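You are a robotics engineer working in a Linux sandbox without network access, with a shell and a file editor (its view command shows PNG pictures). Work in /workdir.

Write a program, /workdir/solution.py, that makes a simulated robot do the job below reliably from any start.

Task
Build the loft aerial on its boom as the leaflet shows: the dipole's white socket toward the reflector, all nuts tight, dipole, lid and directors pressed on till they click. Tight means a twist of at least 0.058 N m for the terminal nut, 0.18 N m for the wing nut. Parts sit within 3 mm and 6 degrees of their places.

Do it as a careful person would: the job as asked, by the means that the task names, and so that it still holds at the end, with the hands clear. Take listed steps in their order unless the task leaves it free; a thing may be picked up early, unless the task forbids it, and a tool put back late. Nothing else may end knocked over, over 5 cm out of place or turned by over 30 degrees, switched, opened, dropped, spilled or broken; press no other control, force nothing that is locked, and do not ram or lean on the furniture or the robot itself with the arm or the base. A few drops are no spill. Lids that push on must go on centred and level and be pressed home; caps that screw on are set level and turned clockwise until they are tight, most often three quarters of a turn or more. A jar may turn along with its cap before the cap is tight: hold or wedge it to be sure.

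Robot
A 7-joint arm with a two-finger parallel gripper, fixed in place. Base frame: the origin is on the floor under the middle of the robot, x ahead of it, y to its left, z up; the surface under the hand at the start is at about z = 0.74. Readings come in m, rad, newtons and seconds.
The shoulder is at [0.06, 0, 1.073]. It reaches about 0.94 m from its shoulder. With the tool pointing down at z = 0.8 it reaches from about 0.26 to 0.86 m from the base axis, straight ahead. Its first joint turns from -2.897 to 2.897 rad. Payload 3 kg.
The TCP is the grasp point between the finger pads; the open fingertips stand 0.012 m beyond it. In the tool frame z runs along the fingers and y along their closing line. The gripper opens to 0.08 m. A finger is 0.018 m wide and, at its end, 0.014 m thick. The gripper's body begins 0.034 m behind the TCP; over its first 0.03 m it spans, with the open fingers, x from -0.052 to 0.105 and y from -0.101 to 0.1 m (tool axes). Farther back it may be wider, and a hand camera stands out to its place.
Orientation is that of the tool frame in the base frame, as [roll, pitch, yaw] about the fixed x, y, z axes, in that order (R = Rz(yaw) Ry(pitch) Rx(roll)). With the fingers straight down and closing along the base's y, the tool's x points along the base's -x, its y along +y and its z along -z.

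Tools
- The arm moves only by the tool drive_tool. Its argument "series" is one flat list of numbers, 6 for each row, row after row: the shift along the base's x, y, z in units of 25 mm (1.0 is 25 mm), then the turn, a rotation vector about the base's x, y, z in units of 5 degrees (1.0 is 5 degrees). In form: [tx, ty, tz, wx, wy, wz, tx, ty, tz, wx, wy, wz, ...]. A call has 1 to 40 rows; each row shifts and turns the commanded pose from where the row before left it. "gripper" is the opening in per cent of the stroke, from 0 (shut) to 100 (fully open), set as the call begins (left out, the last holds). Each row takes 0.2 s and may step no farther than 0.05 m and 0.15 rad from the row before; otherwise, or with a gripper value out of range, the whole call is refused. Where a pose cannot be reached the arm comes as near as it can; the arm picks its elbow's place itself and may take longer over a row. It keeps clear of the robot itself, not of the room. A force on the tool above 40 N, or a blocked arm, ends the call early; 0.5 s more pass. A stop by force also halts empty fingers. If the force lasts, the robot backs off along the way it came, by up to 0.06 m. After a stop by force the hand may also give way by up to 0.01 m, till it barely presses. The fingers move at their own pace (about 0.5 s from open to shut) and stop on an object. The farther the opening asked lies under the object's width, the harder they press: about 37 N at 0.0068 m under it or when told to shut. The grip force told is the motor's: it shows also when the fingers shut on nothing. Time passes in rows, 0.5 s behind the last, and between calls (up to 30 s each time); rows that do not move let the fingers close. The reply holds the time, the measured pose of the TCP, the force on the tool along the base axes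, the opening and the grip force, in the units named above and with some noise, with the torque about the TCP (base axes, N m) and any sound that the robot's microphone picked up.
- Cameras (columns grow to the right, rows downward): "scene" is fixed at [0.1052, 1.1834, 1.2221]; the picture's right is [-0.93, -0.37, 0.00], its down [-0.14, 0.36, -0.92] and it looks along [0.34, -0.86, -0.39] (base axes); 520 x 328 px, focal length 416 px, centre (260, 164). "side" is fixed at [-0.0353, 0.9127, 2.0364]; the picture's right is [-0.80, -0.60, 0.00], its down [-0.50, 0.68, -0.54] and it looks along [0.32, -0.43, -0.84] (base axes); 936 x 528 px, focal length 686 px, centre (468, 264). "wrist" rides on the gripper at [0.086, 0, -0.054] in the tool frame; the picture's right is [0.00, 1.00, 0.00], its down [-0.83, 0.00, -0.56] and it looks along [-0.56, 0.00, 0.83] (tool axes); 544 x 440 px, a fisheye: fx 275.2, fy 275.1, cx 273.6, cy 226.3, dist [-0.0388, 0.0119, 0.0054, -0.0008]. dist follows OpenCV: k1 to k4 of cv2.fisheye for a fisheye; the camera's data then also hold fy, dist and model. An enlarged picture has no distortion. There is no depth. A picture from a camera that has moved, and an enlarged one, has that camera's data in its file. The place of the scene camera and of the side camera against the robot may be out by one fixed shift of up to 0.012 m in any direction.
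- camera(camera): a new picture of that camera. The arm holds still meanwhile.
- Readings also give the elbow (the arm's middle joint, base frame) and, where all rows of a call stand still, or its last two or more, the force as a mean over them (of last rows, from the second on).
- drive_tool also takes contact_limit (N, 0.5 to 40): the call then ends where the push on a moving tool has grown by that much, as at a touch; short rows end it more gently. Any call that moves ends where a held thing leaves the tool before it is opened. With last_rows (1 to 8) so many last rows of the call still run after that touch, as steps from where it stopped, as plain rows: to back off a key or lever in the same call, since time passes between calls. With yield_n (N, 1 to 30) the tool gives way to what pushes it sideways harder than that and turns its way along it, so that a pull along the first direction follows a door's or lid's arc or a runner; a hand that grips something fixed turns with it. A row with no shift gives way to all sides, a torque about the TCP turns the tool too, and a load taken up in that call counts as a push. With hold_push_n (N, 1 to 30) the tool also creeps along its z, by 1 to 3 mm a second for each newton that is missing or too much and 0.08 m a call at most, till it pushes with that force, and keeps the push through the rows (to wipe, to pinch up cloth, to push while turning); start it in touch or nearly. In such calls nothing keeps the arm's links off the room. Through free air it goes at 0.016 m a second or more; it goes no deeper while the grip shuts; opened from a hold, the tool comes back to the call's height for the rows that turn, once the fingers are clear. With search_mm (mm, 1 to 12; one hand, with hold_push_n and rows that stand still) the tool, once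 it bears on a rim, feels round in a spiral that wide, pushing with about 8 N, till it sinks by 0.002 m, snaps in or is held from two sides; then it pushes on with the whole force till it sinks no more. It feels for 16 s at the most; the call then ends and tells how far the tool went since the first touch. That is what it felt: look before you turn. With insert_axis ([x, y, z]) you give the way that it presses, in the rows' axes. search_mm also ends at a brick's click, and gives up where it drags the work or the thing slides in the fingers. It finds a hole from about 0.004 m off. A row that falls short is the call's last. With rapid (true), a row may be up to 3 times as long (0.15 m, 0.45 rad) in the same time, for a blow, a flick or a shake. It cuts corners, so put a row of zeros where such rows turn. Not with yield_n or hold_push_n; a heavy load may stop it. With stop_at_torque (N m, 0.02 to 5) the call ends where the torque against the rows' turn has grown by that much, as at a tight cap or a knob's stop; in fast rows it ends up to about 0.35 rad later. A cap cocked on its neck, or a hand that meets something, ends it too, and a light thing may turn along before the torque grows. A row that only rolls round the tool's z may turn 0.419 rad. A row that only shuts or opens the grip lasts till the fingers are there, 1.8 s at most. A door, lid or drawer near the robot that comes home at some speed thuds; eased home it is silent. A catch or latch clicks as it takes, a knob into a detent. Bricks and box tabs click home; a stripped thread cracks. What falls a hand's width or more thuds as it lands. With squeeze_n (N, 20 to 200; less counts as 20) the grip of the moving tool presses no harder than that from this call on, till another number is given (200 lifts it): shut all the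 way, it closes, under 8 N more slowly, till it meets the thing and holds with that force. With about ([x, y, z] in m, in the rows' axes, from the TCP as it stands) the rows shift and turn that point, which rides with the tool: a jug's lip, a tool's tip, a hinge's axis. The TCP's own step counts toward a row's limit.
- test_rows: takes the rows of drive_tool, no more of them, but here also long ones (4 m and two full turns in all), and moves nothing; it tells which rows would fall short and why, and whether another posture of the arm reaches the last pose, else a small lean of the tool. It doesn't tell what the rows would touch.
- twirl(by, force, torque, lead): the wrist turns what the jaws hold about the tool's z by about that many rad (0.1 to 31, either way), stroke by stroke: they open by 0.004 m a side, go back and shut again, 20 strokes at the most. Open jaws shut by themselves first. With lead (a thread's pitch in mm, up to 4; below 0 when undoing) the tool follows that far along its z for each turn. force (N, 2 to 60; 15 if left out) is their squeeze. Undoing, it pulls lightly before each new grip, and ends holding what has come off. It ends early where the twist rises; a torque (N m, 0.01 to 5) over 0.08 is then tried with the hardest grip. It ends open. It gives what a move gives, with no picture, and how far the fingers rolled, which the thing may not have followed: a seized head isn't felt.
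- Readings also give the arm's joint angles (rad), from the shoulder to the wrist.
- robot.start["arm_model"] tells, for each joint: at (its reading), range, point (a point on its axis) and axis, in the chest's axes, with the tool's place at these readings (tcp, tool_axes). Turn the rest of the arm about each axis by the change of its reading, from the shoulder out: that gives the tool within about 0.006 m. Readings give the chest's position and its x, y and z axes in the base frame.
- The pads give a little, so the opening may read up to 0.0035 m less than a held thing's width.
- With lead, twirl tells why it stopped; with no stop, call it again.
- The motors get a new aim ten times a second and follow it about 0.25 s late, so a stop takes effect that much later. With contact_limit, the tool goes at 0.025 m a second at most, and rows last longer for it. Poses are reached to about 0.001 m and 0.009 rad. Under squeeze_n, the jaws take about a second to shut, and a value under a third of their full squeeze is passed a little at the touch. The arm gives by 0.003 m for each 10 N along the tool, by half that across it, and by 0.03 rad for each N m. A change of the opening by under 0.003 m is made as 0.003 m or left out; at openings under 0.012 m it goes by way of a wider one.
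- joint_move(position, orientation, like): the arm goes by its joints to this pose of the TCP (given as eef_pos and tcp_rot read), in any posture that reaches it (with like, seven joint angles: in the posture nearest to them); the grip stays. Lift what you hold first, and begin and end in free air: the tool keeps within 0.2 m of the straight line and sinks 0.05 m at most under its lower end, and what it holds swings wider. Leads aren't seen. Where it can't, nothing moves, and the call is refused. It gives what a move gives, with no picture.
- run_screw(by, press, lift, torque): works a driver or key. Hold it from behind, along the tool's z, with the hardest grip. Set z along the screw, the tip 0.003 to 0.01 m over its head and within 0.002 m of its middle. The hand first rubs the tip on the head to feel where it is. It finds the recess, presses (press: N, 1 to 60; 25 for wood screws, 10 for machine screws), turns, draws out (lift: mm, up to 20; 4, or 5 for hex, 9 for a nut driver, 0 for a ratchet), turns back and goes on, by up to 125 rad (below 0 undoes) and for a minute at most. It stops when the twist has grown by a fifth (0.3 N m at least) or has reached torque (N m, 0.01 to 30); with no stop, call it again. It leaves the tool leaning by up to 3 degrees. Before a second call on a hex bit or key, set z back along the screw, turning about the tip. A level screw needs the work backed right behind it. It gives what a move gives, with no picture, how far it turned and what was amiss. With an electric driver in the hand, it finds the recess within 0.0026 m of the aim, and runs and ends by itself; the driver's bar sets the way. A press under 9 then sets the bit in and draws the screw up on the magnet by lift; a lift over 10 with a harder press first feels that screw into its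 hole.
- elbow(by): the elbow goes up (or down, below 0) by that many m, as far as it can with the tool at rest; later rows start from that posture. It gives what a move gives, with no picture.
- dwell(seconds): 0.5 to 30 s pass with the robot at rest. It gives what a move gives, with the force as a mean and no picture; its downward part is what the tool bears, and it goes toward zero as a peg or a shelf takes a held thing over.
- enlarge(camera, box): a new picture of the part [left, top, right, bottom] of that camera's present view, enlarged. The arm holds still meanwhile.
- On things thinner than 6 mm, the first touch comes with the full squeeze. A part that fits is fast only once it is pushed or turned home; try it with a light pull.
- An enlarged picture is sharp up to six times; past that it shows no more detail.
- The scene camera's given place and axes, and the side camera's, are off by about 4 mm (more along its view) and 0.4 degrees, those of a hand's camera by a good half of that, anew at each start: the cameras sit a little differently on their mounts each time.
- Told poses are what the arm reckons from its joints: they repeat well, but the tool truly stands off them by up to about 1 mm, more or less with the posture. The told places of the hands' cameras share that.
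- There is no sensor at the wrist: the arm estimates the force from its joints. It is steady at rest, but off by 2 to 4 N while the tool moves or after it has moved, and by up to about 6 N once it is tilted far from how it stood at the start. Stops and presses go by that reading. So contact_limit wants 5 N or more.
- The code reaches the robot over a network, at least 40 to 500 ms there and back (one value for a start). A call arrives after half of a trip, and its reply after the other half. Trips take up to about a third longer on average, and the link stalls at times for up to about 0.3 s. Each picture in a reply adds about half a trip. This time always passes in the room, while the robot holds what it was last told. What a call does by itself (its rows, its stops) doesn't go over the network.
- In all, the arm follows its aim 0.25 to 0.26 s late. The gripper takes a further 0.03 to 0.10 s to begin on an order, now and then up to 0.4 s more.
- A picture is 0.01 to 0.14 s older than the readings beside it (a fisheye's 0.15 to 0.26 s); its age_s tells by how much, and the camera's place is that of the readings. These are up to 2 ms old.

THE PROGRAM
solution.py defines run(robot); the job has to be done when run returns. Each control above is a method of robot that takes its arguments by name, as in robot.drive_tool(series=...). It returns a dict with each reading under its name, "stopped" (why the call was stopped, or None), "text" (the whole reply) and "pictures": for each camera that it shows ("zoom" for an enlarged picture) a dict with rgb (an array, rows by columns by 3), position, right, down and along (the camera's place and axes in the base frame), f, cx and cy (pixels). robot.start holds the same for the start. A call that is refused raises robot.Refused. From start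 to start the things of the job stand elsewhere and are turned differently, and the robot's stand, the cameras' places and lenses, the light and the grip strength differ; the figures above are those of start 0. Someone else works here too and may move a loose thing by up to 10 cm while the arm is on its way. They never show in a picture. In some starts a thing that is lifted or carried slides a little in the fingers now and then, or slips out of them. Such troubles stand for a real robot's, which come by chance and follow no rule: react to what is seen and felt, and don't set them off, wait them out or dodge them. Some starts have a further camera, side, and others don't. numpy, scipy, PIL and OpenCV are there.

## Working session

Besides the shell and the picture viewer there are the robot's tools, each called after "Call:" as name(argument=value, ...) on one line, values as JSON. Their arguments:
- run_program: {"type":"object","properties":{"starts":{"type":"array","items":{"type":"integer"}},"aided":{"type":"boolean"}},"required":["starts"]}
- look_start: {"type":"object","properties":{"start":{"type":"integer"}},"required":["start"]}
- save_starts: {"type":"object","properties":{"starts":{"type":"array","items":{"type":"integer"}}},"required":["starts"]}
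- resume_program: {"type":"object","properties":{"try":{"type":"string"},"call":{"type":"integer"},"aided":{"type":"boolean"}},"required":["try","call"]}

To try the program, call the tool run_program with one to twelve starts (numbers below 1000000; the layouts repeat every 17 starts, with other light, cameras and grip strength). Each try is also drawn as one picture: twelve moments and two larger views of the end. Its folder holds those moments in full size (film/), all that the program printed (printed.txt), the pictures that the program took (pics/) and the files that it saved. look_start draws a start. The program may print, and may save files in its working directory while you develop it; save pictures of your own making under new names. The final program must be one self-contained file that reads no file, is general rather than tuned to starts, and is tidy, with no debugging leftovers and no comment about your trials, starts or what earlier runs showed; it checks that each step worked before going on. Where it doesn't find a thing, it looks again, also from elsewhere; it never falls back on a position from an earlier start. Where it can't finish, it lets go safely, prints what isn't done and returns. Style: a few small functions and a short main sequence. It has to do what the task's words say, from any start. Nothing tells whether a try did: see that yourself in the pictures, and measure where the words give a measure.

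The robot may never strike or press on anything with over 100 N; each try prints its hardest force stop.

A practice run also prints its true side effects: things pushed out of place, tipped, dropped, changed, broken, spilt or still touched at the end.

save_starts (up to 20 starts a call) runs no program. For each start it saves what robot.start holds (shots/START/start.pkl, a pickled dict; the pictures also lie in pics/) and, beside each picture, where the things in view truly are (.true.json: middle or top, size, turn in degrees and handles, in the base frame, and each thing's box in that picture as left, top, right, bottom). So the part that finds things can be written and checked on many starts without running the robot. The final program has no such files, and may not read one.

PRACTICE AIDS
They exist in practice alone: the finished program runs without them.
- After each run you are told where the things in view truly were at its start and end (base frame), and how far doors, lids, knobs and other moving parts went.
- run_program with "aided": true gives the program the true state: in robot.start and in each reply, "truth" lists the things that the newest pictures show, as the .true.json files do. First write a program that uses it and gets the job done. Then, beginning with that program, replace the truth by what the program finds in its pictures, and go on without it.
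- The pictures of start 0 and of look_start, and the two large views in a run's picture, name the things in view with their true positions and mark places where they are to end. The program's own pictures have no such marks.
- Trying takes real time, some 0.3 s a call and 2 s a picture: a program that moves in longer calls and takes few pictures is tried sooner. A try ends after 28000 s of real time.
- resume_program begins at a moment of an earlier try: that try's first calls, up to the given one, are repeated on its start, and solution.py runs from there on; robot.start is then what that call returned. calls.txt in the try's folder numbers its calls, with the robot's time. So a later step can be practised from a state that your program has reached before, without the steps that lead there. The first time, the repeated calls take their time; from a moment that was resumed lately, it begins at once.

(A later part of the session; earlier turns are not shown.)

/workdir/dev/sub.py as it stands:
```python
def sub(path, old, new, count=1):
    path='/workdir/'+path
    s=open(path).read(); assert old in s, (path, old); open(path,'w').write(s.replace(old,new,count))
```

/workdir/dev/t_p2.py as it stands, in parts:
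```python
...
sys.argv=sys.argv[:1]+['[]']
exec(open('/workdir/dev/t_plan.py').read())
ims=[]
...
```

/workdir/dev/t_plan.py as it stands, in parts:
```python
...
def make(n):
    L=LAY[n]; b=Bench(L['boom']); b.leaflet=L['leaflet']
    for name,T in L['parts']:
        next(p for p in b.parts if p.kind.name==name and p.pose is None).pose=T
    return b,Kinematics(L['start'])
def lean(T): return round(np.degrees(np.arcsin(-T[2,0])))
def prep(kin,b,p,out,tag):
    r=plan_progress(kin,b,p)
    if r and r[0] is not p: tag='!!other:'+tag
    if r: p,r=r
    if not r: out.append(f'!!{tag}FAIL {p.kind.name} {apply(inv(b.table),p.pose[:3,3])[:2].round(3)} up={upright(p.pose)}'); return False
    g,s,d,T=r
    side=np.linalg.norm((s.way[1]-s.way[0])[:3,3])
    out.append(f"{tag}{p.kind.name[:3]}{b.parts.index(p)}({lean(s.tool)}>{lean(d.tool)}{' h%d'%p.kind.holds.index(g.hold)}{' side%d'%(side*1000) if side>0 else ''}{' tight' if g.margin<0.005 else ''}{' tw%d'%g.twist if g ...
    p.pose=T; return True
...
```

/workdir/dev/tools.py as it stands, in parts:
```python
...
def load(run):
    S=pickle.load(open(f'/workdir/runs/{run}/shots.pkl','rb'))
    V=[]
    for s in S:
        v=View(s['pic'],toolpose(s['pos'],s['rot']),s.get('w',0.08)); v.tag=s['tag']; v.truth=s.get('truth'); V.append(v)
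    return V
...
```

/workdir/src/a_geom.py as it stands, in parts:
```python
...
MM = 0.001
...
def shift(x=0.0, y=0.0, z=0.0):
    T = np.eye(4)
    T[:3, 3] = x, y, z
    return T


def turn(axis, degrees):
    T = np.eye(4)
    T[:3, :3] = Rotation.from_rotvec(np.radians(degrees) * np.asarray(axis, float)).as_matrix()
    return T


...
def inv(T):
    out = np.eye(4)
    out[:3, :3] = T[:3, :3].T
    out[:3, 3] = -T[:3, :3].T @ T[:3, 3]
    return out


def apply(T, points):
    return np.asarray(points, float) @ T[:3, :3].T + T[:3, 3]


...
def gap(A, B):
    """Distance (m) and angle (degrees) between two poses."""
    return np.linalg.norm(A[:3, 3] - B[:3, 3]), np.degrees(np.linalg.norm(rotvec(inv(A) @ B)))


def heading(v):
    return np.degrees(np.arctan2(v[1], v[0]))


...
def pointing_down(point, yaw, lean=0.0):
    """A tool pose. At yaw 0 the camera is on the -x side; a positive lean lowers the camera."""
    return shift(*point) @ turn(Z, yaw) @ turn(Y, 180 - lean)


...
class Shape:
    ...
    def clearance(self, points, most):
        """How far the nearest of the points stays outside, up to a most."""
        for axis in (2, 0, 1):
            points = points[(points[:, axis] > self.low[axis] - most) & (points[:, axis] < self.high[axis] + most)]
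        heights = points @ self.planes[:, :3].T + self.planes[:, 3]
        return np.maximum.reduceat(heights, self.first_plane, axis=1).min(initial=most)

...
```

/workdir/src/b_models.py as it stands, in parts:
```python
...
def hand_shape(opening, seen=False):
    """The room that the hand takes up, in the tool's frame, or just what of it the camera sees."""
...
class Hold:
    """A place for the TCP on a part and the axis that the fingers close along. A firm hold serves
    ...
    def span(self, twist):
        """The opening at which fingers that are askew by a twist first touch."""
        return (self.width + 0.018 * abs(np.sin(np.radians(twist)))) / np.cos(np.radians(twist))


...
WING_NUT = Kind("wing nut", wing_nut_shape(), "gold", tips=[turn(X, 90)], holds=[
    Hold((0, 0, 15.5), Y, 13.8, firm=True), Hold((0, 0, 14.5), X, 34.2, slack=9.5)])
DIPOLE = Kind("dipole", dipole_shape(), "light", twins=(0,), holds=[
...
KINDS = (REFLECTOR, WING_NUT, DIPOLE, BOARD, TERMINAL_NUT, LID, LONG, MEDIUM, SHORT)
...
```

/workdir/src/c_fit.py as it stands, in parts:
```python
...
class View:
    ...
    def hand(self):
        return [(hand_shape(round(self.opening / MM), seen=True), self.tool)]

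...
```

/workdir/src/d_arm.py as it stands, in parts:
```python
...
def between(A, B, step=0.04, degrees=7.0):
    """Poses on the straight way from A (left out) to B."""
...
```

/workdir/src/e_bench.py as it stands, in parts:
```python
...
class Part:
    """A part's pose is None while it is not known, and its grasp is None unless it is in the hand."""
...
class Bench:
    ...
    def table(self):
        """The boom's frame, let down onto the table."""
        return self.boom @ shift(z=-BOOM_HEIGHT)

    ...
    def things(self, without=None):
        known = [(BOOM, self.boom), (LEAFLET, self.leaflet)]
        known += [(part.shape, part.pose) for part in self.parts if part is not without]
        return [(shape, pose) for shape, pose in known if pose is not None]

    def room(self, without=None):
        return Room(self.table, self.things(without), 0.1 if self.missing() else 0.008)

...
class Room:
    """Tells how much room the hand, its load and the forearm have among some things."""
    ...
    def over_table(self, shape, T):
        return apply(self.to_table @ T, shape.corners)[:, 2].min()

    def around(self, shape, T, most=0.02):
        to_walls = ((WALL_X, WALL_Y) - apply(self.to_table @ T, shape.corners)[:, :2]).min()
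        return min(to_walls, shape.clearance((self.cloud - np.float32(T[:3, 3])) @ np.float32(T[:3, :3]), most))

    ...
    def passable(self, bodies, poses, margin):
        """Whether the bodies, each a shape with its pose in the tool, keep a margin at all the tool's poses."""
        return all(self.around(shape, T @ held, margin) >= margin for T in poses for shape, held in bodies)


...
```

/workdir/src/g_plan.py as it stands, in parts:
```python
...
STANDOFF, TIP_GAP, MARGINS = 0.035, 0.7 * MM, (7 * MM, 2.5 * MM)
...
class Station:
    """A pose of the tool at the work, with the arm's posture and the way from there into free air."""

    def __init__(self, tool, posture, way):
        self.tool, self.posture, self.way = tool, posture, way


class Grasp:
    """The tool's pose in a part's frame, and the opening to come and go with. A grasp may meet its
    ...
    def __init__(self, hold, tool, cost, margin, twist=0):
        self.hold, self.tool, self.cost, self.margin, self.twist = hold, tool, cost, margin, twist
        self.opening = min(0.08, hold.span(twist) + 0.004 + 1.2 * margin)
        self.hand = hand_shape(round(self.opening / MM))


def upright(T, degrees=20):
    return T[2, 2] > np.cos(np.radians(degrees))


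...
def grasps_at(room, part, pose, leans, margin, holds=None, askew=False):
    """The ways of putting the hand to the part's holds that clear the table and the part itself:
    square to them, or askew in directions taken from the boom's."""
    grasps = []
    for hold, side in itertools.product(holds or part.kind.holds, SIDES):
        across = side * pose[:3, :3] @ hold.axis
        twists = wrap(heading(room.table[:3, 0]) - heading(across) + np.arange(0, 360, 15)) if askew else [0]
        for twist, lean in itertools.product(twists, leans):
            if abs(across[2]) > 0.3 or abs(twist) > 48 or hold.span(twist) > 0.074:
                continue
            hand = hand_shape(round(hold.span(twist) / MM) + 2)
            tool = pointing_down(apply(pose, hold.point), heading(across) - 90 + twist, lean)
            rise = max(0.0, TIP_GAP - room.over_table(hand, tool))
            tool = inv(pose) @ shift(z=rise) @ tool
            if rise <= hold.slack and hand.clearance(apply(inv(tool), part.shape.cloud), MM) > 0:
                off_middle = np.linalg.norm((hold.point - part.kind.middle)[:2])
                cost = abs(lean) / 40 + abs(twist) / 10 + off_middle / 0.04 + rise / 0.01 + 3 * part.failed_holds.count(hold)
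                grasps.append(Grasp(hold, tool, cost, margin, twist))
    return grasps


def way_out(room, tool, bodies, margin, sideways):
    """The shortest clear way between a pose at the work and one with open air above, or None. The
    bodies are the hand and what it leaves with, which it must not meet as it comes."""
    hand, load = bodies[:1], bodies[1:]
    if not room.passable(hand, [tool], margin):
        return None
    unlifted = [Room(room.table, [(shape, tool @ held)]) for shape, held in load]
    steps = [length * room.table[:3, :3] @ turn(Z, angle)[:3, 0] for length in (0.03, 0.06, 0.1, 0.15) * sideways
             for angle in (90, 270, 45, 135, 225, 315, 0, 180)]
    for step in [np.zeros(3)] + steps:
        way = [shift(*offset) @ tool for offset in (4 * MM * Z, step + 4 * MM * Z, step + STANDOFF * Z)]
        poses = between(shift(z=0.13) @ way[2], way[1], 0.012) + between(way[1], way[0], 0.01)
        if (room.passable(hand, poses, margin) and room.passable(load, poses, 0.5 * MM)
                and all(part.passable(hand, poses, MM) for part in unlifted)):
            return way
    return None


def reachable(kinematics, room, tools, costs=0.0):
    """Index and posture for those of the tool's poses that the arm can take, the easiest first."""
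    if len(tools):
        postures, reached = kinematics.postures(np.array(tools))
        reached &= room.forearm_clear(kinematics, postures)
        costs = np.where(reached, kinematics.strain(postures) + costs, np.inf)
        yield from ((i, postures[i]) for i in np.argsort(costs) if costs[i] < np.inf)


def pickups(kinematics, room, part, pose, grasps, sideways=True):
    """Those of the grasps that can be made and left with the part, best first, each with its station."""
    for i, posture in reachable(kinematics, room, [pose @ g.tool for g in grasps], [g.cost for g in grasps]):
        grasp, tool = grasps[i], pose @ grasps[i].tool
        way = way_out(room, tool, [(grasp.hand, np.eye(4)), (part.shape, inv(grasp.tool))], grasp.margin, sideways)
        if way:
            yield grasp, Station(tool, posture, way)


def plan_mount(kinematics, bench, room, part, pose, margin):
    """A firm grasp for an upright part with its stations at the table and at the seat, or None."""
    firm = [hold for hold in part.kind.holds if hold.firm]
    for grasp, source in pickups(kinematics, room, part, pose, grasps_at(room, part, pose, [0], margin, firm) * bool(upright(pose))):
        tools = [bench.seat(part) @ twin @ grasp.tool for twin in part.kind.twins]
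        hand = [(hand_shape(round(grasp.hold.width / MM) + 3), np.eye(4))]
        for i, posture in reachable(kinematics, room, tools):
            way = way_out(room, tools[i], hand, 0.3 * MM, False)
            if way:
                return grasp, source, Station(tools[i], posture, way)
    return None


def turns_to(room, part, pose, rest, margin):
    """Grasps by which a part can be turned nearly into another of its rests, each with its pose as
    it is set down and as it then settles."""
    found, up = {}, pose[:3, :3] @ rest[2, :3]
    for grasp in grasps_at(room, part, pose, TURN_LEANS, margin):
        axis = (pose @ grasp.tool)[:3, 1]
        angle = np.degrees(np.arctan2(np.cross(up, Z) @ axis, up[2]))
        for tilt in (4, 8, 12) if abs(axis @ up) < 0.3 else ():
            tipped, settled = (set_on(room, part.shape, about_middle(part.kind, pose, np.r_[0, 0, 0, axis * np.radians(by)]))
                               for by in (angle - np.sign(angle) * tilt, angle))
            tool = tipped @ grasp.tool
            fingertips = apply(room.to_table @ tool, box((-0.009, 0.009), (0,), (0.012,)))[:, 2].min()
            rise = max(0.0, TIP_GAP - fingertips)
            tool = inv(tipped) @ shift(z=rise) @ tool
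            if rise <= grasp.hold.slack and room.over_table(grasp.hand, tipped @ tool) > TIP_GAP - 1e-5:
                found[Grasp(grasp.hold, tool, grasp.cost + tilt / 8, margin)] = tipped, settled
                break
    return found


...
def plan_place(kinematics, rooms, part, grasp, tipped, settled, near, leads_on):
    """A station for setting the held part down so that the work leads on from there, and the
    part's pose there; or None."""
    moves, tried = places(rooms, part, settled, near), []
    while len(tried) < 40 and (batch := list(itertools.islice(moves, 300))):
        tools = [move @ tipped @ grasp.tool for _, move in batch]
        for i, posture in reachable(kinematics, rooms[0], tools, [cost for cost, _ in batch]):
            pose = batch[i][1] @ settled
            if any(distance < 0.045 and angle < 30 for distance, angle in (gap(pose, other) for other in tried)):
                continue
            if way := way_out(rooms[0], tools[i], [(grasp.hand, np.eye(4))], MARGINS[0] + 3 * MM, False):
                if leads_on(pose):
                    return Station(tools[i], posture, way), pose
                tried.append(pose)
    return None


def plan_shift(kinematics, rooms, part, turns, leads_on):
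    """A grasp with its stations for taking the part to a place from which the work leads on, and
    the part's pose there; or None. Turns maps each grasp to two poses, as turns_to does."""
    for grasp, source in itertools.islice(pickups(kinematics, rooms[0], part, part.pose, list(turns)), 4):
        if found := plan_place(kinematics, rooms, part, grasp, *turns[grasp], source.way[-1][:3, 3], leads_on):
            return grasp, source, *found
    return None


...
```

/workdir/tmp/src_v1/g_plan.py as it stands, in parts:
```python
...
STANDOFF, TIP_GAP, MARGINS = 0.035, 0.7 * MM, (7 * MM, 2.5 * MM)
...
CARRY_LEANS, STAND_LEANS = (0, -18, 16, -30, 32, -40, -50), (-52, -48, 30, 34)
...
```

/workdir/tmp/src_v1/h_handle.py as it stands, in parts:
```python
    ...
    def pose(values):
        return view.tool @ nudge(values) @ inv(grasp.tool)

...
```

View /workdir/tmp/m.png

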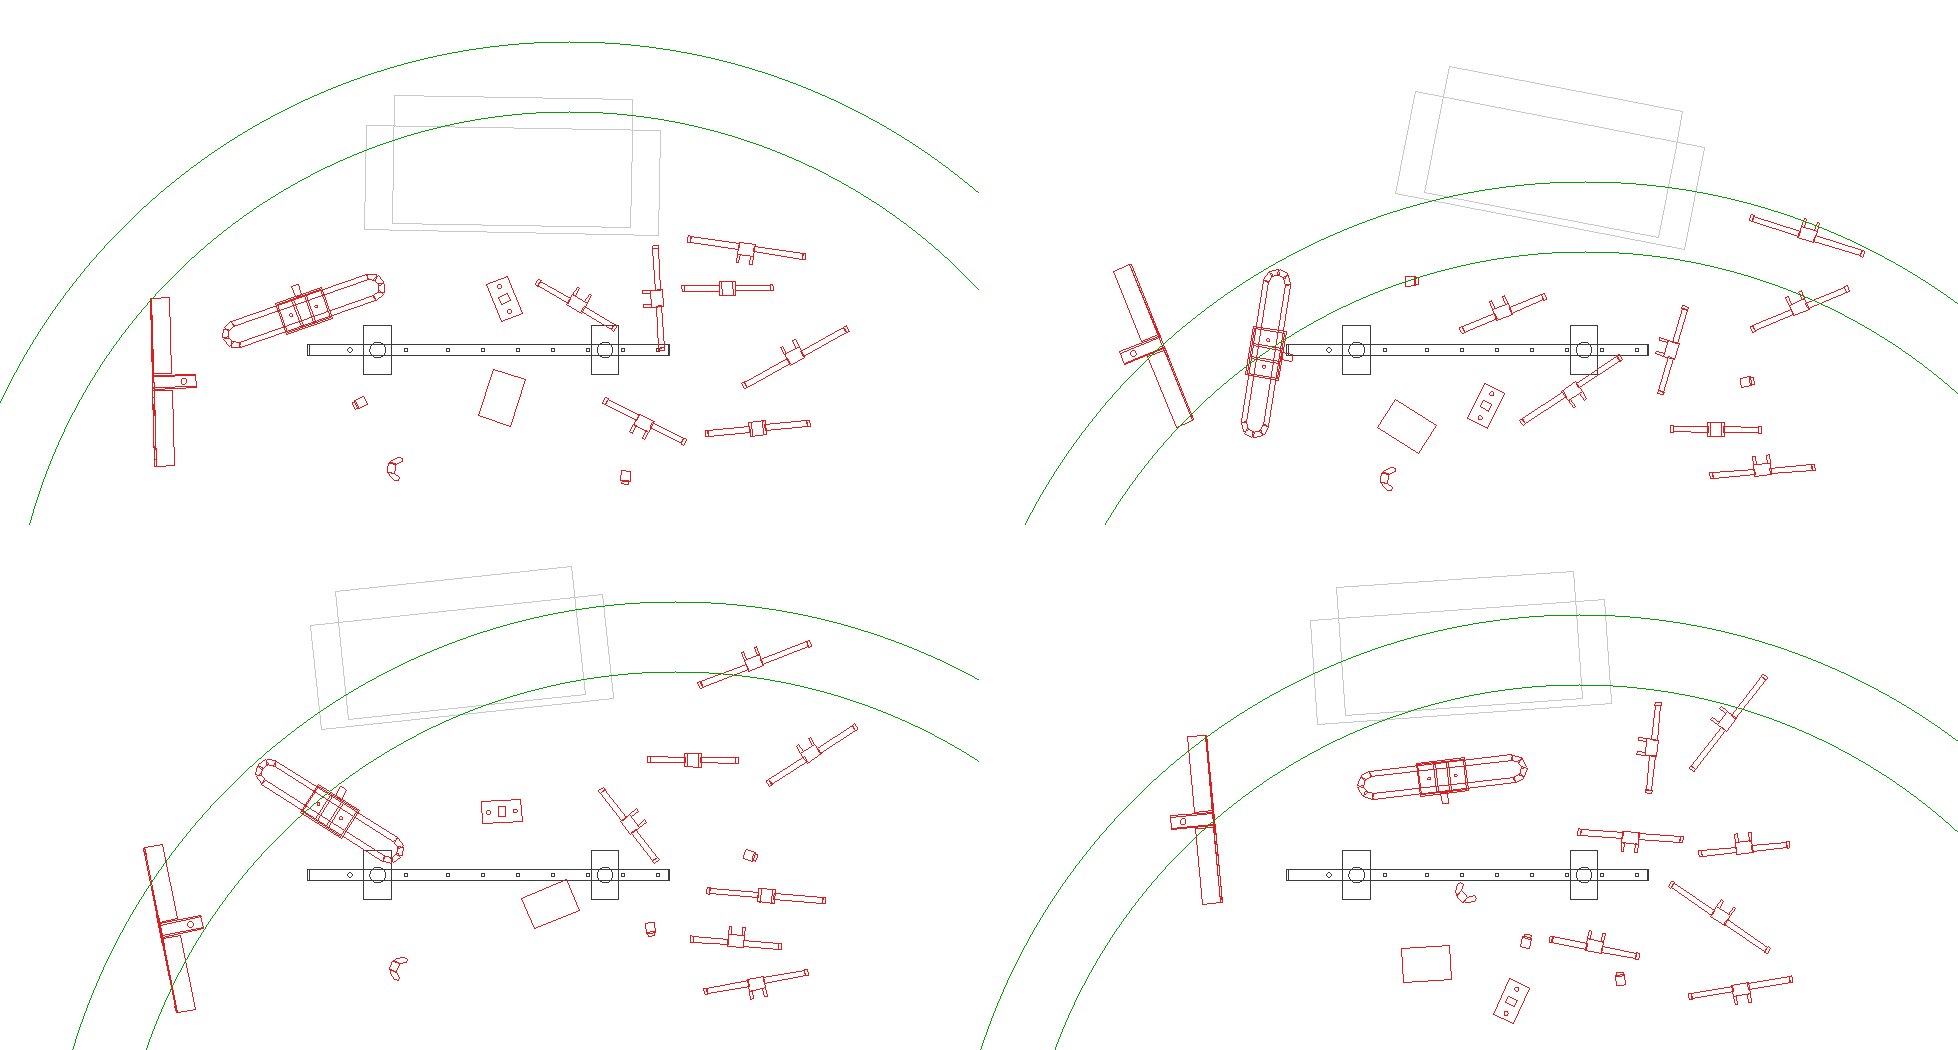

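```bash
cd /workdir; python3 - <<'E'
exec(open('dev/sub.py').read())
sub('src/g_plan.py','''    steps = [length * room.table[:3, :3] @ turn(Z, angle)[:3, 0] for length in (0.03, 0.06, 0.1, 0.15) * sideways
             for angle in (90, 270, 45, 135, 225, 315, 0, 180)]
''','''    bearings = heading(tool[:3, 1]) + np.array([90, 270]), heading(room.table[:3, 0]) + np.arange(0, 360, 45)
    steps = [length * turn(Z, angle)[:3, 0] for length in (0.03, 0.06, 0.1, 0.15) * sideways for angle in np.hstack(bearings)]
''')
E
(timeout 500 python3 dev/t_plan.py "[9]" v > tmp/o1 &  timeout 500 python3 dev/t_plan.py "[13,15]" v > tmp/o2; wait); cat tmp/o1 tmp/o2
```

```text
9 False 20 137 early:dip2(0>0 h1) early:mat3(-30>-30 h0) early:ter5(16>16 h7) early:lid6(-50>-50 h0) !!other:early:blu13(-18>-18 h10 tw-29) win1(34>-49 h1) !!other:early:blu11(16>16 h1) ter4(34>-48 h6 tight) ter5(-52>34 h6) !!other:early:red8(34>-52 h2) red7(34>-52 h2) !!other:blu12(-18>-18 h4) !!other:blu12(34>-52 h2) !!other:blu12(16>16 h0) !!other:blu12(16>16 h0) !!other:blu12(16>16 h0) !!other:blu12(16>16 h0) !!other:blu12(16>16 h0) !!NOMOUNT yellow director blu13(-52>34 h2)
13 False 19 15 early:dip2(-50>-50 h10 side30 tw8) early:mat3(16>16 h0) early:ter5(-18>-18 h7) early:lid6(0>0 h1) !!other:early:dip2(0>0 h0) !!other:early:red8(-40>-40 h16 side30) ref0(32>32 h3) win1(-48>35 h1) !!other:early:red8(30>-52 h2) ter4(0>0 h6) ter4(30>-48 h6) ter5(30>-48 h6) !!other:early:red8(0>0 h0) red7(-48>34 h2 tight) yel9(34>-52 h2) yel10(30>-52 h2) blu12(34>-52 h2) !!FAIL blue director [0.245 0.062] up=False !!NOMOUNT blue director
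15 True 16 6 early:dip2(0>0 h1) early:lid6(-30>-30 h1 side30 tight tw-7) early:blu13(0>0 h14) ref0(16>16 h1) win1(0>0 h1) win1(30>-51 h1) mat3(0>0 h1) ter4(30>-48 h6 tight) ter5(0>0 h6) ter5(-52>34 h6) red8(30>-52 h2) yel9(34>-52 h2) yel10(34>-52 h2) blu11(0>0 h4) blu11(34>-52 h2) blu13(-52>34 h2)
```

```bash
cd /workdir; cat > dev/t_p3.py <<'E'
import sys
N,K=int(sys.argv[1]),eval(sys.argv[2])
sys.argv=sys.argv[:1]+['[]']
exec(open('/workdir/dev/t_plan.py').read())
b,kin=make(N)
p=min(b.parts,key=lambda p:np.linalg.norm(apply(inv(b.table),p.pose[:3,3])[:2]-K))
room=b.room(p)
for askew in (False,True):
  for margin in MARGINS:
    G=grasps_at(room,p,p.pose,CARRY_LEANS,margin,askew=askew)
    R=dict(reachable(kin,room,[p.pose@g.tool for g in G]))
    out=[]
    for i,g in enumerate(G):
        tool=p.pose@g.tool
        c=room.around(g.hand,tool)
        if c<margin: continue
        w=way_out(room,tool,[(g.hand,np.eye(4)),(p.shape,inv(g.tool))],margin,True) if i in R else None
        out.append(f"h{p.kind.holds.index(g.hold)} l{lean(tool)} tw{g.twist:.0f} c{c*1000:.0f} {'R' if i in R else '-'}{'W' if w else '-'}")
    print(askew,margin,len(G),len(R),out)
E
python3 dev/t_p3.py 13 "(0.245,0.062)"; python3 dev/t_p3.py 9 "(0.43,0.073)"
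```

```text
False 0.007 72 67 []
False 0.0025 72 67 ['h4 l-18 tw0 c4 R-', 'h4 l16 tw0 c3 R-']
True 0.007 292 263 ['h2 l-30 tw-37 c16 --', 'h2 l-40 tw-37 c20 --', 'h2 l-50 tw-37 c12 --']
True 0.0025 292 263 ['h2 l-30 tw-37 c16 --', 'h2 l-40 tw-37 c20 --', 'h2 l-50 tw-37 c12 --', 'h2 l32 tw-37 c6 --', 'h12 l-40 tw38 c7 --']
False 0.007 72 55 ['h6 l-18 tw0 c10 R-', 'h12 l-18 tw0 c10 R-', 'h16 l16 tw0 c8 R-']
False 0.0025 72 55 ['h6 l-18 tw0 c10 R-', 'h8 l-18 tw0 c8 R-', 'h8 l-18 tw0 c4 R-', 'h10 l-18 tw0 c4 R-', 'h10 l-30 tw0 c5 R-', 'h12 l-18 tw0 c4 R-', 'h12 l-18 tw0 c10 R-', 'h12 l-30 tw0 c5 R-', 'h16 l16 tw0 c8 R-', 'h16 l-30 tw0 c4 R-']
True 0.007 286 228 ['h2 l16 tw42 c12 R-', 'h2 l-18 tw42 c11 R-', 'h6 l-18 tw-3 c10 R-', 'h8 l-30 tw-3 c8 --', 'h10 l-18 tw-3 c9 R-', 'h12 l0 tw27 c12 R-', 'h12 l16 tw27 c9 R-', 'h12 l0 tw42 c9 R-', 'h12 l-18 tw-3 c10 R-', 'h12 l-18 tw12 c11 R-', 'h12 l-18 tw27 c7 R-', 'h12 l16 tw-18 c7 R-', 'h16 l16 tw-18 c7 R-', 'h16 l16 tw-3 c8 R-', 'h16 l16 tw12 c7 R-', 'h16 l-30 tw-3 c7 --']
True 0.0025 286 228 ['h2 l16 tw42 c12 R-', 'h2 l-18 tw42 c11 R-', 'h2 l-30 tw42 c5 R-', 'h6 l-18 tw-3 c10 R-', 'h6 l-30 tw12 c8 R-', 'h6 l16 tw-3 c3 R-', 'h8 l-18 tw-3 c8 R-', 'h8 l-30 tw-3 c8 --', 'h8 l-18 tw-3 c5 R-', 'h8 l0 tw-18 c4 R-', 'h10 l-18 tw-18 c6 R-', 'h10 l-18 tw-3 c9 R-', 'h10 l-30 tw-3 c4 R-', 'h12 l0 tw-33 c5 R-', 'h12 l-18 tw-18 c3 R-', 'h12 l-18 tw-3 c4 R-', 'h12 l32 tw12 c4 R-', 'h12 l0 tw27 c12 R-', 'h12 l-18 tw27 c4 R-', 'h12 l16 tw27 c9 R-', 'h12 l0 tw42 c9 R-', 'h12 l-18 tw-3 c10 R-', 'h12 l-30 tw-3 c5 R-', 'h12 l-18 tw12 c11 R-', 'h12 l-30 tw12 c6 R-', 'h12 l-18 tw27 c7 R-', 'h12 l0 tw42 c3 R-', 'h12 l0 tw-33 c5 R-', 'h12 l-18 tw-33 c9 R-', 'h12 l0 tw-18 c3 R-', 'h12 l-18 tw-18 c8 R-', 'h12 l16 tw-18 c7 R-', 'h12 l-30 tw-18 c7 R-', 'h14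 l-40 tw-33 c3 R-', 'h14 l-50 tw12 c5 --', 'h16 l16 tw-18 c7 R-', 'h16 l32 tw-18 c5 --', 'h16 l16 tw-3 c8 R-', 'h16 l16 tw12 c7 R-', 'h16 l32 tw12 c6 R-', 'h16 l16 tw27 c6 R-', 'h16 l32 tw27 c5 R-', 'h16 l16 tw42 c3 R-', 'h16 l-30 tw-3 c7 --', 'h16 l-18 tw42 c3 R-', 'h16 l-30 tw-18 c6 --']
```

```bash
cd /workdir; python3 - <<'E'
exec(open('dev/sub.py').read())
s=open('src/g_plan.py').read()
a=s.index('def way_out'); b=s.index('def reachable')
s=s[:a]+'''def way_out(room, tool, hand, margin, sideways=False, load=None, beside=None):
    """The shortest clear way between a pose at the work and one with open air above, or None. A
    part, given as its shape with its pose, may go along as a load or stay beside the hand."""
    checks = [(room, [(hand, np.eye(4))], margin)]
    if load:
        checks.append((room, [(load[0], inv(tool) @ load[1])], 0.5 * MM))
    if beside:
        checks.append((Room(room.table, [beside]), [(hand, np.eye(4))], MM))
    if not room.passable([(hand, np.eye(4))], [tool], margin):
        return None
    bearings = heading(tool[:3, 1]) + np.array([90, 270]), heading(room.table[:3, 0]) + np.arange(0, 360, 45)
    steps = [length * turn(Z, angle)[:3, 0] for length in (0.03, 0.06, 0.1, 0.15) * sideways for angle in np.hstack(bearings)]
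    for step in [np.zeros(3)] + steps:
        way = [shift(*offset) @ tool for offset in (2 * MM * Z, step + 4 * MM * Z, step + STANDOFF * Z)]
        poses = between(shift(z=0.13) @ way[2], way[1], 0.012) + between(way[1], way[0], 0.01)
        if all(among.passable(bodies, poses, least) for among, bodies, least in checks):
            return way
    return None


'''+s[b:]
open('src/g_plan.py','w').write(s)
sub('src/g_plan.py','''    """A pose of the tool at the work, with the arm's posture and the way from there into free air."""

    def __init__(self, tool, posture, way):
        self.tool, self.posture, self.way = tool, posture, way
''','''    """A pose of the tool at the work with the arm's posture, and the ways from there into free air
    for the hand with its load and for the empty hand."""

    def __init__(self, tool, posture, laden, empty):
        self.tool, self.posture, self.laden, self.empty = tool, posture, laden, empty
''')
sub('src/g_plan.py','''        way = way_out(room, tool, [(grasp.hand, np.eye(4)), (part.shape, inv(grasp.tool))], grasp.margin, sideways)
        if way:
            yield grasp, Station(tool, posture, way)
''','''        empty = way_out(room, tool, grasp.hand, grasp.margin, sideways, beside=(part.shape, pose))
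        if laden := empty and way_out(room, tool, grasp.hand, grasp.margin, sideways, load=(part.shape, pose)):
            yield grasp, Station(tool, posture, laden, empty)
''')
sub('src/g_plan.py','''        hand = [(hand_shape(round(grasp.hold.width / MM) + 3), np.eye(4))]
        for i, posture in reachable(kinematics, room, tools):
            way = way_out(room, tools[i], hand, 0.3 * MM, False)
            if way:
                return grasp, source, Station(tools[i], posture, way)
''','''        for i, posture in reachable(kinematics, room, tools):
            if way := way_out(room, tools[i], hand_shape(round(grasp.hold.width / MM) + 3), 0.3 * MM):
                return grasp, source, Station(tools[i], posture, way, way)
''')
sub('src/g_plan.py','''            if way := way_out(rooms[0], tools[i], [(grasp.hand, np.eye(4))], MARGINS[0] + 3 * MM, False):
                if leads_on(pose):
                    return Station(tools[i], posture, way), pose
                tried.append(pose)
''','''            if laden := way_out(rooms[0], tools[i], grasp.hand, MARGINS[0] + 3 * MM):
                empty = way_out(rooms[0], tools[i], grasp.hand, MARGINS[0], True, beside=(part.shape, pose))
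                if empty and leads_on(pose):
                    return Station(tools[i], posture, laden, empty), pose
                tried.append(pose)
''')
sub('src/g_plan.py','source.way[-1][:3, 3]','source.laden[-1][:3, 3]')
sub('src/b_models.py','Hold((0, 0, 14.5), X, 34.2, slack=9.5)])','Hold((0, 0, 14.5), X, 34.2, slack=9.5), Hold((0, 0, 6.6), Z, 13.3, slack=9.5)])')
sub('dev/t_plan.py','s.way[1]-s.way[0]','(s.laden[1]-s.laden[0])*[[1],[1],[0],[0]]')
sub('dev/t_p3.py',"way_out(room,tool,[(g.hand,np.eye(4)),(p.shape,inv(g.tool))],margin,True) if i in R else None","way_out(room,tool,g.hand,margin,True,load=(p.shape,p.pose)) if i in R else None; v=way_out(room,tool,g.hand,margin,True,beside=(p.shape,p.pose)) if i in R else None")
sub('dev/t_p3.py',"""{'W' if w else '-'}""","""{'W' if w else '-'}{'V' if v else '-'}""")
E
python3 dev/t_p3.py 13 "(0.245,0.062)"
(timeout 500 python3 dev/t_plan.py "range(0,17,2)" v > tmp/o1 &  timeout 500 python3 dev/t_plan.py "range(1,17,2)" v > tmp/o2; wait); sort -n tmp/o1 tmp/o2
```

```text
False 0.007 72 67 []
False 0.0025 72 67 ['h4 l-18 tw0 c4 RW-', 'h4 l16 tw0 c3 RW-']
True 0.007 292 263 ['h2 l-30 tw-37 c16 ---', 'h2 l-40 tw-37 c20 ---', 'h2 l-50 tw-37 c12 ---']
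True 0.0025 292 263 ['h2 l-30 tw-37 c16 ---', 'h2 l-40 tw-37 c20 ---', 'h2 l-50 tw-37 c12 ---', 'h2 l32 tw-37 c6 ---', 'h12 l-40 tw38 c7 ---']
```

```bash
cd /workdir; cat > dev/t_p4.py <<'E'
import sys
sys.argv=sys.argv[:1]+['[]']
exec(open('/workdir/dev/t_plan.py').read())
b,kin=make(0)
room=Room(b.table,b.things()[:1])
for kind in KINDS[:7]:
  for ri,rest in enumerate(kind.rests):
    p=Part(kind); p.pose=b.table@shift(0.2,-0.2)@rest
    def cl(g,pose,tool,way):
        return min(g.hand.clearance(apply(inv(T)@pose,p.shape.cloud),0.02) for T in way)*1000
    def row(g,pose,tool):
        up=[shift(z=z)@tool for z in np.arange(0,0.06,0.003)]
        back=[tool@shift(z=-z) for z in np.arange(0,0.06,0.003)]
        return f"{cl(g,pose,tool,[tool]):.1f}/{cl(g,pose,tool,up):.1f}/{cl(g,pose,tool,back):.1f}"
    G=grasps_at(room,p,p.pose,CARRY_LEANS,MARGINS[0])
    print(kind.name,ri,'CARRY',' '.join(f"h{kind.holds.index(g.hold)}l{lean(p.pose@g.tool)}:{row(g,p.pose,p.pose@g.tool)}" for g in G if cl(g,p.pose,None,[shift(z=z)@p.pose@g.tool for z in np.arange(0,0.06,0.003)])<1.5))
    if ri:
        D=turns_to(room,p,p.pose,kind.rests[0],MARGINS[0])
        print('   TURN',' '.join(f"h{kind.holds.index(g.hold)}l{lean(p.pose@g.tool)}:{row(g,p.pose,p.pose@g.tool)}>{row(g,s,t@g.tool)}" for g,(t,s) in D.items()))
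E
timeout 200 python3 dev/t_p4.py
```

```text
reflector 0 CARRY h0l-30:0.7/0.7/0.7 h0l-30:0.1/0.1/0.1
wing nut 0 CARRY 
wing nut 1 CARRY 
   TURN h1l30:6.4/6.4/6.4>6.4/6.4/6.4 h1l34:6.4/6.4/6.4>6.4/6.4/6.4 h1l-52:6.4/6.4/6.4>6.4/6.4/6.4 h1l-48:6.4/6.4/6.4>6.4/6.4/6.4
dipole 0 CARRY h0l-18:1.8/-0.1/1.8 h0l16:2.0/0.3/2.0 h0l-18:1.8/-0.1/1.8 h0l16:2.0/0.3/2.0 h1l16:0.2/0.2/0.2 h2l-40:1.3/1.3/1.3 h2l-50:0.9/0.9/0.9 h3l32:0.2/0.2/0.2 h4l32:0.4/0.4/0.4 h10l-30:0.5/0.5/0.5
matching board 0 CARRY h0l-18:1.0/1.0/1.0 h0l-30:0.6/0.6/0.6 h0l32:0.8/0.8/0.8 h0l-40:0.6/0.6/0.6 h0l-50:1.2/1.2/1.2 h0l16:0.9/0.9/0.9 h0l-30:0.5/0.5/0.5 h0l32:0.8/0.8/0.8 h0l-40:1.1/1.1/1.1 h0l-50:1.0/1.0/1.0 h1l-18:1.3/1.3/1.3 h1l-30:0.5/0.5/0.5 h1l32:0.9/0.9/0.9 h1l-40:1.0/1.0/1.0 h1l-50:1.1/1.1/1.1 h1l-30:0.5/0.5/0.5 h1l32:0.6/0.6/0.6 h1l-40:0.9/0.9/0.9 h1l-50:1.1/1.1/1.1
terminal nut 0 CARRY 
terminal nut 1 CARRY 
   TURN h6l30:6.2/6.2/6.2>5.7/5.7/5.7 h6l34:6.2/6.2/6.2>5.9/5.9/5.9 h6l-52:5.7/5.7/5.7>5.7/5.7/5.7 h6l-48:5.3/5.3/5.3>5.3/5.3/5.3
lid 0 CARRY h2l-40:0.4/0.4/0.4 h3l-40:0.4/0.4/0.4
red director 0 CARRY h2l0:0.3/0.3/0.3 h2l-18:2.3/-1.6/2.3 h2l-30:2.4/-3.1/2.4 h2l-40:1.9/-2.9/1.9 h2l-50:1.2/-3.6/1.2 h2l0:0.3/0.3/0.3 h2l16:2.1/-1.9/2.1 h2l32:2.3/-2.9/2.3 h3l0:0.3/0.3/0.3 h3l16:2.1/-1.9/2.1 h3l32:2.3/-2.9/2.3 h3l0:0.3/0.3/0.3 h3l-18:2.3/-1.6/2.3 h3l-30:2.4/-3.1/2.4 h3l-40:1.9/-2.9/1.9 h3l-50:1.2/-3.6/1.2 h5l16:2.0/1.1/2.0 h5l-18:1.8/0.7/1.8 h5l-40:0.1/0.1/0.1 h7l-18:1.0/0.7/1.0 h7l16:1.4/1.1/1.4
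red director 1 CARRY h2l32:0.4/0.4/0.4 h2l-30:0.1/0.1/0.1 h2l-40:1.2/1.2/1.2 h4l-18:0.2/-0.7/0.2 h4l16:0.5/-0.3/0.5 h4l-50:0.8/0.8/0.8 h6l16:1.4/1.0/1.4 h6l-18:1.0/0.7/1.0 h8l-18:1.0/0.7/1.0 h8l16:1.4/1.0/1.4 h10l-40:0.7/0.7/0.7
   TURN h2l30:0.1/0.1/0.1>-1.6/-3.6/-1.6 h2l34:0.6/0.6/0.6>-0.3/-3.5/-0.3 h2l-52:2.1/2.1/2.1>1.3/-3.1/1.3 h2l-48:1.9/1.9/1.9>0.3/-2.8/0.3 h4l30:-0.4/-0.4/-0.4>-2.8/-7.3/-2.8 h4l34:-1.3/-1.3/-1.3>-3.0/-7.3/-3.0 h4l-48:-1.2/-1.2/-1.2>-3.4/-7.1/-3.4
```

```bash
cd /workdir; python3 - <<'E'
exec(open('dev/sub.py').read())
s=open('src/g_plan.py').read()
a=s.index('def way_out'); b=s.index('def reachable')
s=s[:a]+'''def way_out(room, tool, hand, margin, sideways=False, load=None, beside=None):
    """The shortest clear way between a pose at the work and one with open air above, or None. A
    part, given as its shape with its pose, may go along as a load or stay beside the hand."""
    checks = [(room, [(hand, np.eye(4))], margin)]
    if beside:
        checks.append((Room(room.table, [beside]), [(hand, np.eye(4))], 0.0))
    if not all(among.passable(bodies, [tool], least) for among, bodies, least in checks):
        return None
    if load:
        checks.append((room, [(load[0], inv(tool) @ load[1])], 0.5 * MM))
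    bearings = np.r_[heading(tool[:3, 1]) + (90, 270), heading(room.table[:3, 0]) + np.arange(0, 360, 45)]
    steps = [np.zeros(3), -0.025 * tool[:3, 2]][::1 if load else -1]
    steps += [length * turn(Z, angle)[:3, 0] for length in (0.03, 0.06, 0.1, 0.15) * sideways for angle in bearings]
    lift = 3 * MM * Z * bool(load)
    for step in steps:
        way = [shift(*offset) @ tool for offset in (lift, step + lift, step + (STANDOFF - step[2]) * Z)]
        poses = between(way[0], way[1], 0.005) + between(way[1], way[2], 0.005) + between(way[2], shift(z=0.13) @ way[2], 0.012)
        if all(among.passable(bodies, poses[::-1], least) for among, bodies, least in checks):
            return way
    return None


'''+s[b:]
open('src/g_plan.py','w').write(s)
sub('src/g_plan.py','''            if laden := way_out(rooms[0], tools[i], grasp.hand, MARGINS[0] + 3 * MM):
                empty = way_out(rooms[0], tools[i], grasp.hand, MARGINS[0], True, beside=(part.shape, pose))
                if empty and leads_on(pose):
                    return Station(tools[i], posture, laden, empty), pose
                tried.append(pose)
''','''            held = part.shape, batch[i][1] @ tipped
            if laden := way_out(rooms[0], tools[i], grasp.hand, MARGINS[0] + 3 * MM, load=held):
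                empty = way_out(rooms[0], tools[i], grasp.hand, MARGINS[0], beside=held)
                if empty and leads_on(pose):
                    return Station(tools[i], posture, laden, empty), pose
                tried.append(pose)
''')
sub('src/g_plan.py','''            hand = hand_shape(round(hold.span(twist) / MM) + 2)
            tool = pointing_down(apply(pose, hold.point), heading(across) - 90 + twist, lean)
            rise = max(0.0, TIP_GAP - room.over_table(hand, tool))
            tool = inv(pose) @ shift(z=rise) @ tool
            if rise <= hold.slack and hand.clearance(apply(inv(tool), part.shape.cloud), MM) > 0:
                off_middle = np.linalg.norm((hold.point - part.kind.middle)[:2])
                cost = abs(lean) / 40 + abs(twist) / 10 + off_middle / 0.04 + rise / 0.01 + 3 * part.failed_holds.count(hold)
                grasps.append(Grasp(hold, tool, cost, margin, twist))
''','''            hand = hand_shape(round(hold.span(twist) / MM) + 2)
            tool = pointing_down(apply(pose, hold.point), heading(across) - 90 + twist, lean)
            rise = max(0.0, TIP_GAP - room.over_table(hand, tool))
            off_middle = np.linalg.norm((hold.point - part.kind.middle)[:2])
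            cost = abs(lean) / 40 + abs(twist) / 10 + off_middle / 0.04 + rise / 0.01 + 3 * part.failed_holds.count(hold)
            grasp = Grasp(hold, inv(pose) @ shift(z=rise) @ tool, cost, margin, twist)
            if rise <= hold.slack and grasp.fits(part, hand):
                grasps.append(grasp)
''')
sub('src/g_plan.py','''        self.hand = hand_shape(round(self.opening / MM))
''','''        self.hand = hand_shape(round(self.opening / MM))

    def fits(self, part, closing_hand):
        points = apply(inv(self.tool), part.shape.cloud)
        return all(hand.clearance(points, MM) > 0 for hand in (self.hand, closing_hand))
''')
sub('src/g_plan.py','''            tool = inv(tipped) @ shift(z=rise) @ tool
            if rise <= grasp.hold.slack and room.over_table(grasp.hand, tipped @ tool) > TIP_GAP - 1e-5:
                found[Grasp(grasp.hold, tool, grasp.cost + tilt / 8, margin)] = tipped, settled
                break
''','''            new = Grasp(grasp.hold, inv(tipped) @ shift(z=rise) @ tool, grasp.cost + tilt / 8, margin)
            if rise <= new.hold.slack and room.over_table(new.hand, tipped @ new.tool) > TIP_GAP - 1e-5 and new.fits(part, new.hand):
                found[new] = tipped, settled
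                break
''')
sub('src/g_plan.py','''    while len(tried) < 40 and (batch := list(itertools.islice(moves, 300))):
''','''    for batch in filter(None, (list(itertools.islice(moves, 300)) for _ in range(10))):
''')
sub('src/g_plan.py','''            if any(distance < 0.045 and angle < 30 for distance, angle in (gap(pose, other) for other in tried)):
''','''            if len(tried) > 30 or any(distance < 0.045 and angle < 30 for distance, angle in (gap(pose, T) for T in tried)):
''')
E
timeout 200 python3 dev/t_p4.py | tail -2
python3 dev/t_p3.py 13 "(0.245,0.062)"
(timeout 300 python3 dev/t_plan.py "range(0,17,2)" v > tmp/o1 &  timeout 300 python3 dev/t_plan.py "range(1,17,2)" v > tmp/o2; wait); sort -n tmp/o1 tmp/o2
```

```text
red director 1 CARRY h2l32:0.4/0.4/0.4 h2l-30:0.1/0.1/0.1 h2l-40:1.2/1.2/1.2 h4l-18:0.2/-0.7/0.2 h4l16:0.5/-0.3/0.5 h4l-50:0.8/0.8/0.8 h6l16:1.4/1.0/1.4 h6l-18:1.0/0.7/1.0 h8l-18:1.0/0.7/1.0 h8l16:1.4/1.0/1.4 h10l-40:0.7/0.7/0.7
   TURN h2l30:0.1/0.1/0.1>-1.6/-3.6/-1.6 h2l34:0.6/0.6/0.6>-0.3/-3.5/-0.3 h2l-52:2.1/2.1/2.1>1.3/-3.1/1.3 h2l-48:1.9/1.9/1.9>0.3/-2.8/0.3
False 0.007 72 67 []
False 0.0025 72 67 ['h4 l-18 tw0 c4 RWV', 'h4 l16 tw0 c3 RWV']
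True 0.007 284 258 ['h2 l-30 tw-37 c16 ---', 'h2 l-40 tw-37 c20 ---', 'h2 l-50 tw-37 c12 ---']
True 0.0025 287 258 ['h2 l-30 tw-37 c16 ---', 'h2 l-40 tw-37 c20 ---', 'h2 l-50 tw-37 c12 ---', 'h2 l32 tw-37 c6 ---', 'h12 l-40 tw38 c7 ---']
0 True 17 7 early:dip2(-30>-30 h2 side59) early:ter4(0>0 h7 tight) early:ter5(-40>-40 h6 tw-20) early:red7(-18>-18 h8 side30) early:blu13(-18>-18 h8) ref0(16>16 h1) win1(-18>-18 h1) win1(-52>33 h1) ter4(34>-48 h6) ter5(34>-48 h6) lid6(16>16 h3) red7(30>-52 h2) red8(34>-52 h2) yel10(-18>-18 h8) yel10(30>-52 h2) blu11(32>32 h3) blu13(34>-52 h2)
1 True 14 6 early:dip2(-50>-50 h10) early:mat3(-18>-18 h0) early:lid6(-50>-50 h1 side19 tight) early:blu13(30>-52 h2 tight) ref0(16>16 h0) win1(34>-49 h1) ter4(-52>34 h6) ter5(34>-48 h6) red8(0>0 h6 side29) red8(-52>34 h2) yel9(0>0 h4) yel9(-52>34 h2) yel10(34>-52 h2 tight) blu11(-52>34 h2)
2 True 14 6 early:mat3(0>0 h1) early:lid6(0>0 h0) early:yel10(0>0 h14 side29) early:blu13(32>32 h2 tight tw-40) win1(34>-49 h1) ter4(-52>34 h6 side19) ter5(-18>-18 h7) ter5(34>-48 h6) red7(30>-52 h2) red8(0>0 h4) red8(-52>34 h2) yel10(30>-52 h2) blu12(30>-52 h2) blu13(30>-52 h2)
3 True 19 7 early:mat3(0>0 h0) early:ter5(30>-48 h6) early:lid6(0>0 h0) early:yel10(-52>34 h2 side19) early:blu12(0>0 h4) ref0(16>16 h1) win1(-18>-18 h1) win1(30>-49 h1) dip2(0>0 h1) ter4(0>0 h7) ter4(34>-48 h6) red7(30>-52 h2) red8(0>0 h6) red8(-48>34 h2) yel9(34>-52 h2) blu11(30>-52 h2) blu12(34>-52 h2) blu13(-30>-30 h10 side29) blu13(34>-52 h2)
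4 True 15 6 early:win1(30>-52 h1 tight) early:dip2(0>0 h0) early:ter5(-30>-30 h6 side12 tight tw39) early:blu13(0>0 h6 side29) mat3(16>16 h0) ter4(30>-48 h6 tight) ter5(-52>34 h6) lid6(16>16 h1) red7(30>-52 h2) yel9(34>-52 h2) yel10(-18>-18 h4) yel10(34>-52 h2) blu11(34>-52 h2) blu12(-18>-18 h13) blu13(-52>34 h2)
5 True 13 5 early:win1(16>16 h1 tw21) early:dip2(0>0 h0) early:mat3(-18>-18 h0 tw-14) early:blu13(-52>34 h2 tight) win1(30>-50 h1 tight) ter4(30>-48 h6 tight) ter5(-40>-40 h7 side16) ter5(30>-48 h6) lid6(-18>-18 h1 side7) red7(-48>34 h2) red8(34>-52 h2) blu11(34>-52 h2) blu12(34>-52 h2)
6 True 17 6 early:dip2(0>0 h0) ref0(16>16 h1) win1(-30>-30 h1 side12) win1(30>-49 h1) ter4(0>0 h6) ter4(34>-48 h6) ter5(-30>-30 h6) ter5(-52>34 h6) lid6(0>0 h3) red7(34>-52 h2) red8(0>0 h14 side29) red8(-52>34 h2) yel9(-52>34 h2) yel10(34>-52 h2) blu12(34>-52 h2) blu13(16>16 h4) blu13(30>-52 h2)
7 True 18 9 early:dip2(-18>-18 h0 side7) early:mat3(-18>-18 h1 tight) early:lid6(-40>-40 h0 side16 tw25) early:blu13(-18>-18 h10 side100 tight) win1(30>-52 h1) ter4(0>0 h7) ter4(30>-48 h6) ter5(0>0 h6) ter5(-52>34 h6) red7(30>-52 h2) red8(-18>-18 h4) red8(30>-52 h2) yel9(30>-52 h2) yel10(30>-52 h2 tight) blu11(0>0 h4) blu11(30>-52 h2) blu12(34>-52 h2) blu13(34>-52 h2)
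8 True 19 6 early:win1(34>-49 h1) early:mat3(16>16 h1) early:ter5(30>-48 h6) early:lid6(0>0 h1) early:yel10(-18>-18 h14 side29) ref0(16>16 h0) ter4(-18>-18 h7) ter4(30>-48 h6) red7(30>-52 h2) red8(16>16 h8) red8(30>-52 h2) yel9(-52>34 h2) yel10(30>-52 h2) blu11(0>0 h4) blu11(34>-52 h2) blu12(0>0 h10) blu12(-48>34 h2) blu13(-18>-18 h8 side7) blu13(34>-52 h2)
9 True 15 6 early:dip2(16>16 h0) early:mat3(-30>-30 h0) early:ter5(16>16 h7 side6) early:lid6(-50>-50 h0) early:yel10(-18>-18 h8 side29 tight) early:blu13(-18>-18 h4 tight) win1(34>-49 h1) ter4(34>-48 h6 tight) ter5(-52>34 h6) red7(34>-52 h2) red8(34>-52 h2) yel10(-52>34 h2) blu12(-18>-18 h6) blu12(34>-52 h2) blu13(30>-52 h2)
10 True 13 5 early:win1(-30>-30 h1 side12 tw24) early:dip2(-18>-18 h0 side7) early:ter5(-18>-18 h6 tw21) early:lid6(0>0 h0) win1(30>-49 h1) ter4(34>-48 h6) ter5(34>-48 h6) red7(34>-52 h2) yel9(34>-52 h2) blu12(-18>-18 h4) blu12(30>-52 h2) blu13(0>0 h8) blu13(34>-52 h2)
11 True 16 6 early:dip2(-30>-30 h2 side60) early:ter5(-18>-18 h7 tw43) win1(-52>30 h1 side19) ter4(-30>-30 h7) ter4(34>-48 h6) ter5(34>-48 h6) lid6(0>0 h1) red7(-30>-30 h14) red7(34>-52 h2) yel10(0>0 h4) yel10(34>-52 h2) blu11(34>-52 h2) blu12(0>0 h4) blu12(30>-52 h2) blu13(0>0 h10) blu13(34>-52 h2)
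12 True 14 6 early:win1(-18>-18 h1 tight tw-14) early:lid6(16>16 h0) win1(-48>34 h1) mat3(-50>-50 h0 side19) ter4(34>-48 h6 tight) ter5(0>0 h6) ter5(-52>34 h6) red7(34>-52 h2) red8(0>0 h4) red8(34>-52 h2) yel10(30>-52 h2 tight) blu11(34>-52 h2) blu13(0>0 h8) blu13(34>-52 h2)
13 True 19 7 early:dip2(-18>-18 h4 side7 tight) early:mat3(16>16 h0) early:ter5(-18>-18 h7) early:lid6(0>0 h1) early:red8(-30>-30 h16 tight) early:blu13(16>16 h4 tight) ref0(32>32 h3) win1(0>0 h1) win1(30>-49 h1) ter4(0>0 h7) ter4(34>-48 h6) ter5(30>-48 h6 tight) red7(-40>-40 h2) red7(-52>34 h2) red8(-52>34 h2) yel9(30>-52 h2 tight) yel10(30>-52 h2) blu12(-52>34 h2) blu13(30>-52 h2)
14 True 15 6 early:win1(-30>-30 h1 side12 tight tw46) early:ter5(-18>-18 h6 tight) win1(34>-48 h1) ter4(16>16 h6) ter4(-52>34 h6) ter5(34>-48 h6) lid6(-30>-30 h0) red7(30>-52 h2) red8(34>-52 h2) yel9(34>-52 h2) yel10(30>-52 h2 tight) blu11(30>-52 h2) blu12(34>-52 h2) blu13(-40>-40 h16 side16) blu13(34>-52 h2)
15 True 16 6 early:dip2(0>0 h1) early:lid6(-30>-30 h1 side12 tight tw-7) early:blu13(0>0 h14) ref0(16>16 h1) win1(0>0 h1) win1(30>-51 h1) mat3(0>0 h1) ter4(30>-48 h6 tight) ter5(0>0 h6) ter5(-52>34 h6) red8(30>-52 h2) yel9(34>-52 h2) yel10(34>-52 h2) blu11(0>0 h4) blu11(34>-52 h2) blu13(-52>34 h2)
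16 True 16 6 early:mat3(-18>-18 h0 tw34) early:lid6(0>0 h2) early:blu13(-18>-18 h12 side29) win1(30>-51 h1) ter4(32>32 h6 side30) ter4(30>-48 h6) ter5(-30>-30 h7) ter5(34>-48 h6) red8(34>-52 h2) yel9(30>-52 h2) yel10(16>16 h4) yel10(30>-52 h2) blu11(-52>34 h2) blu12(-30>-30 h10) blu12(34>-52 h2) blu13(-52>34 h2)
```

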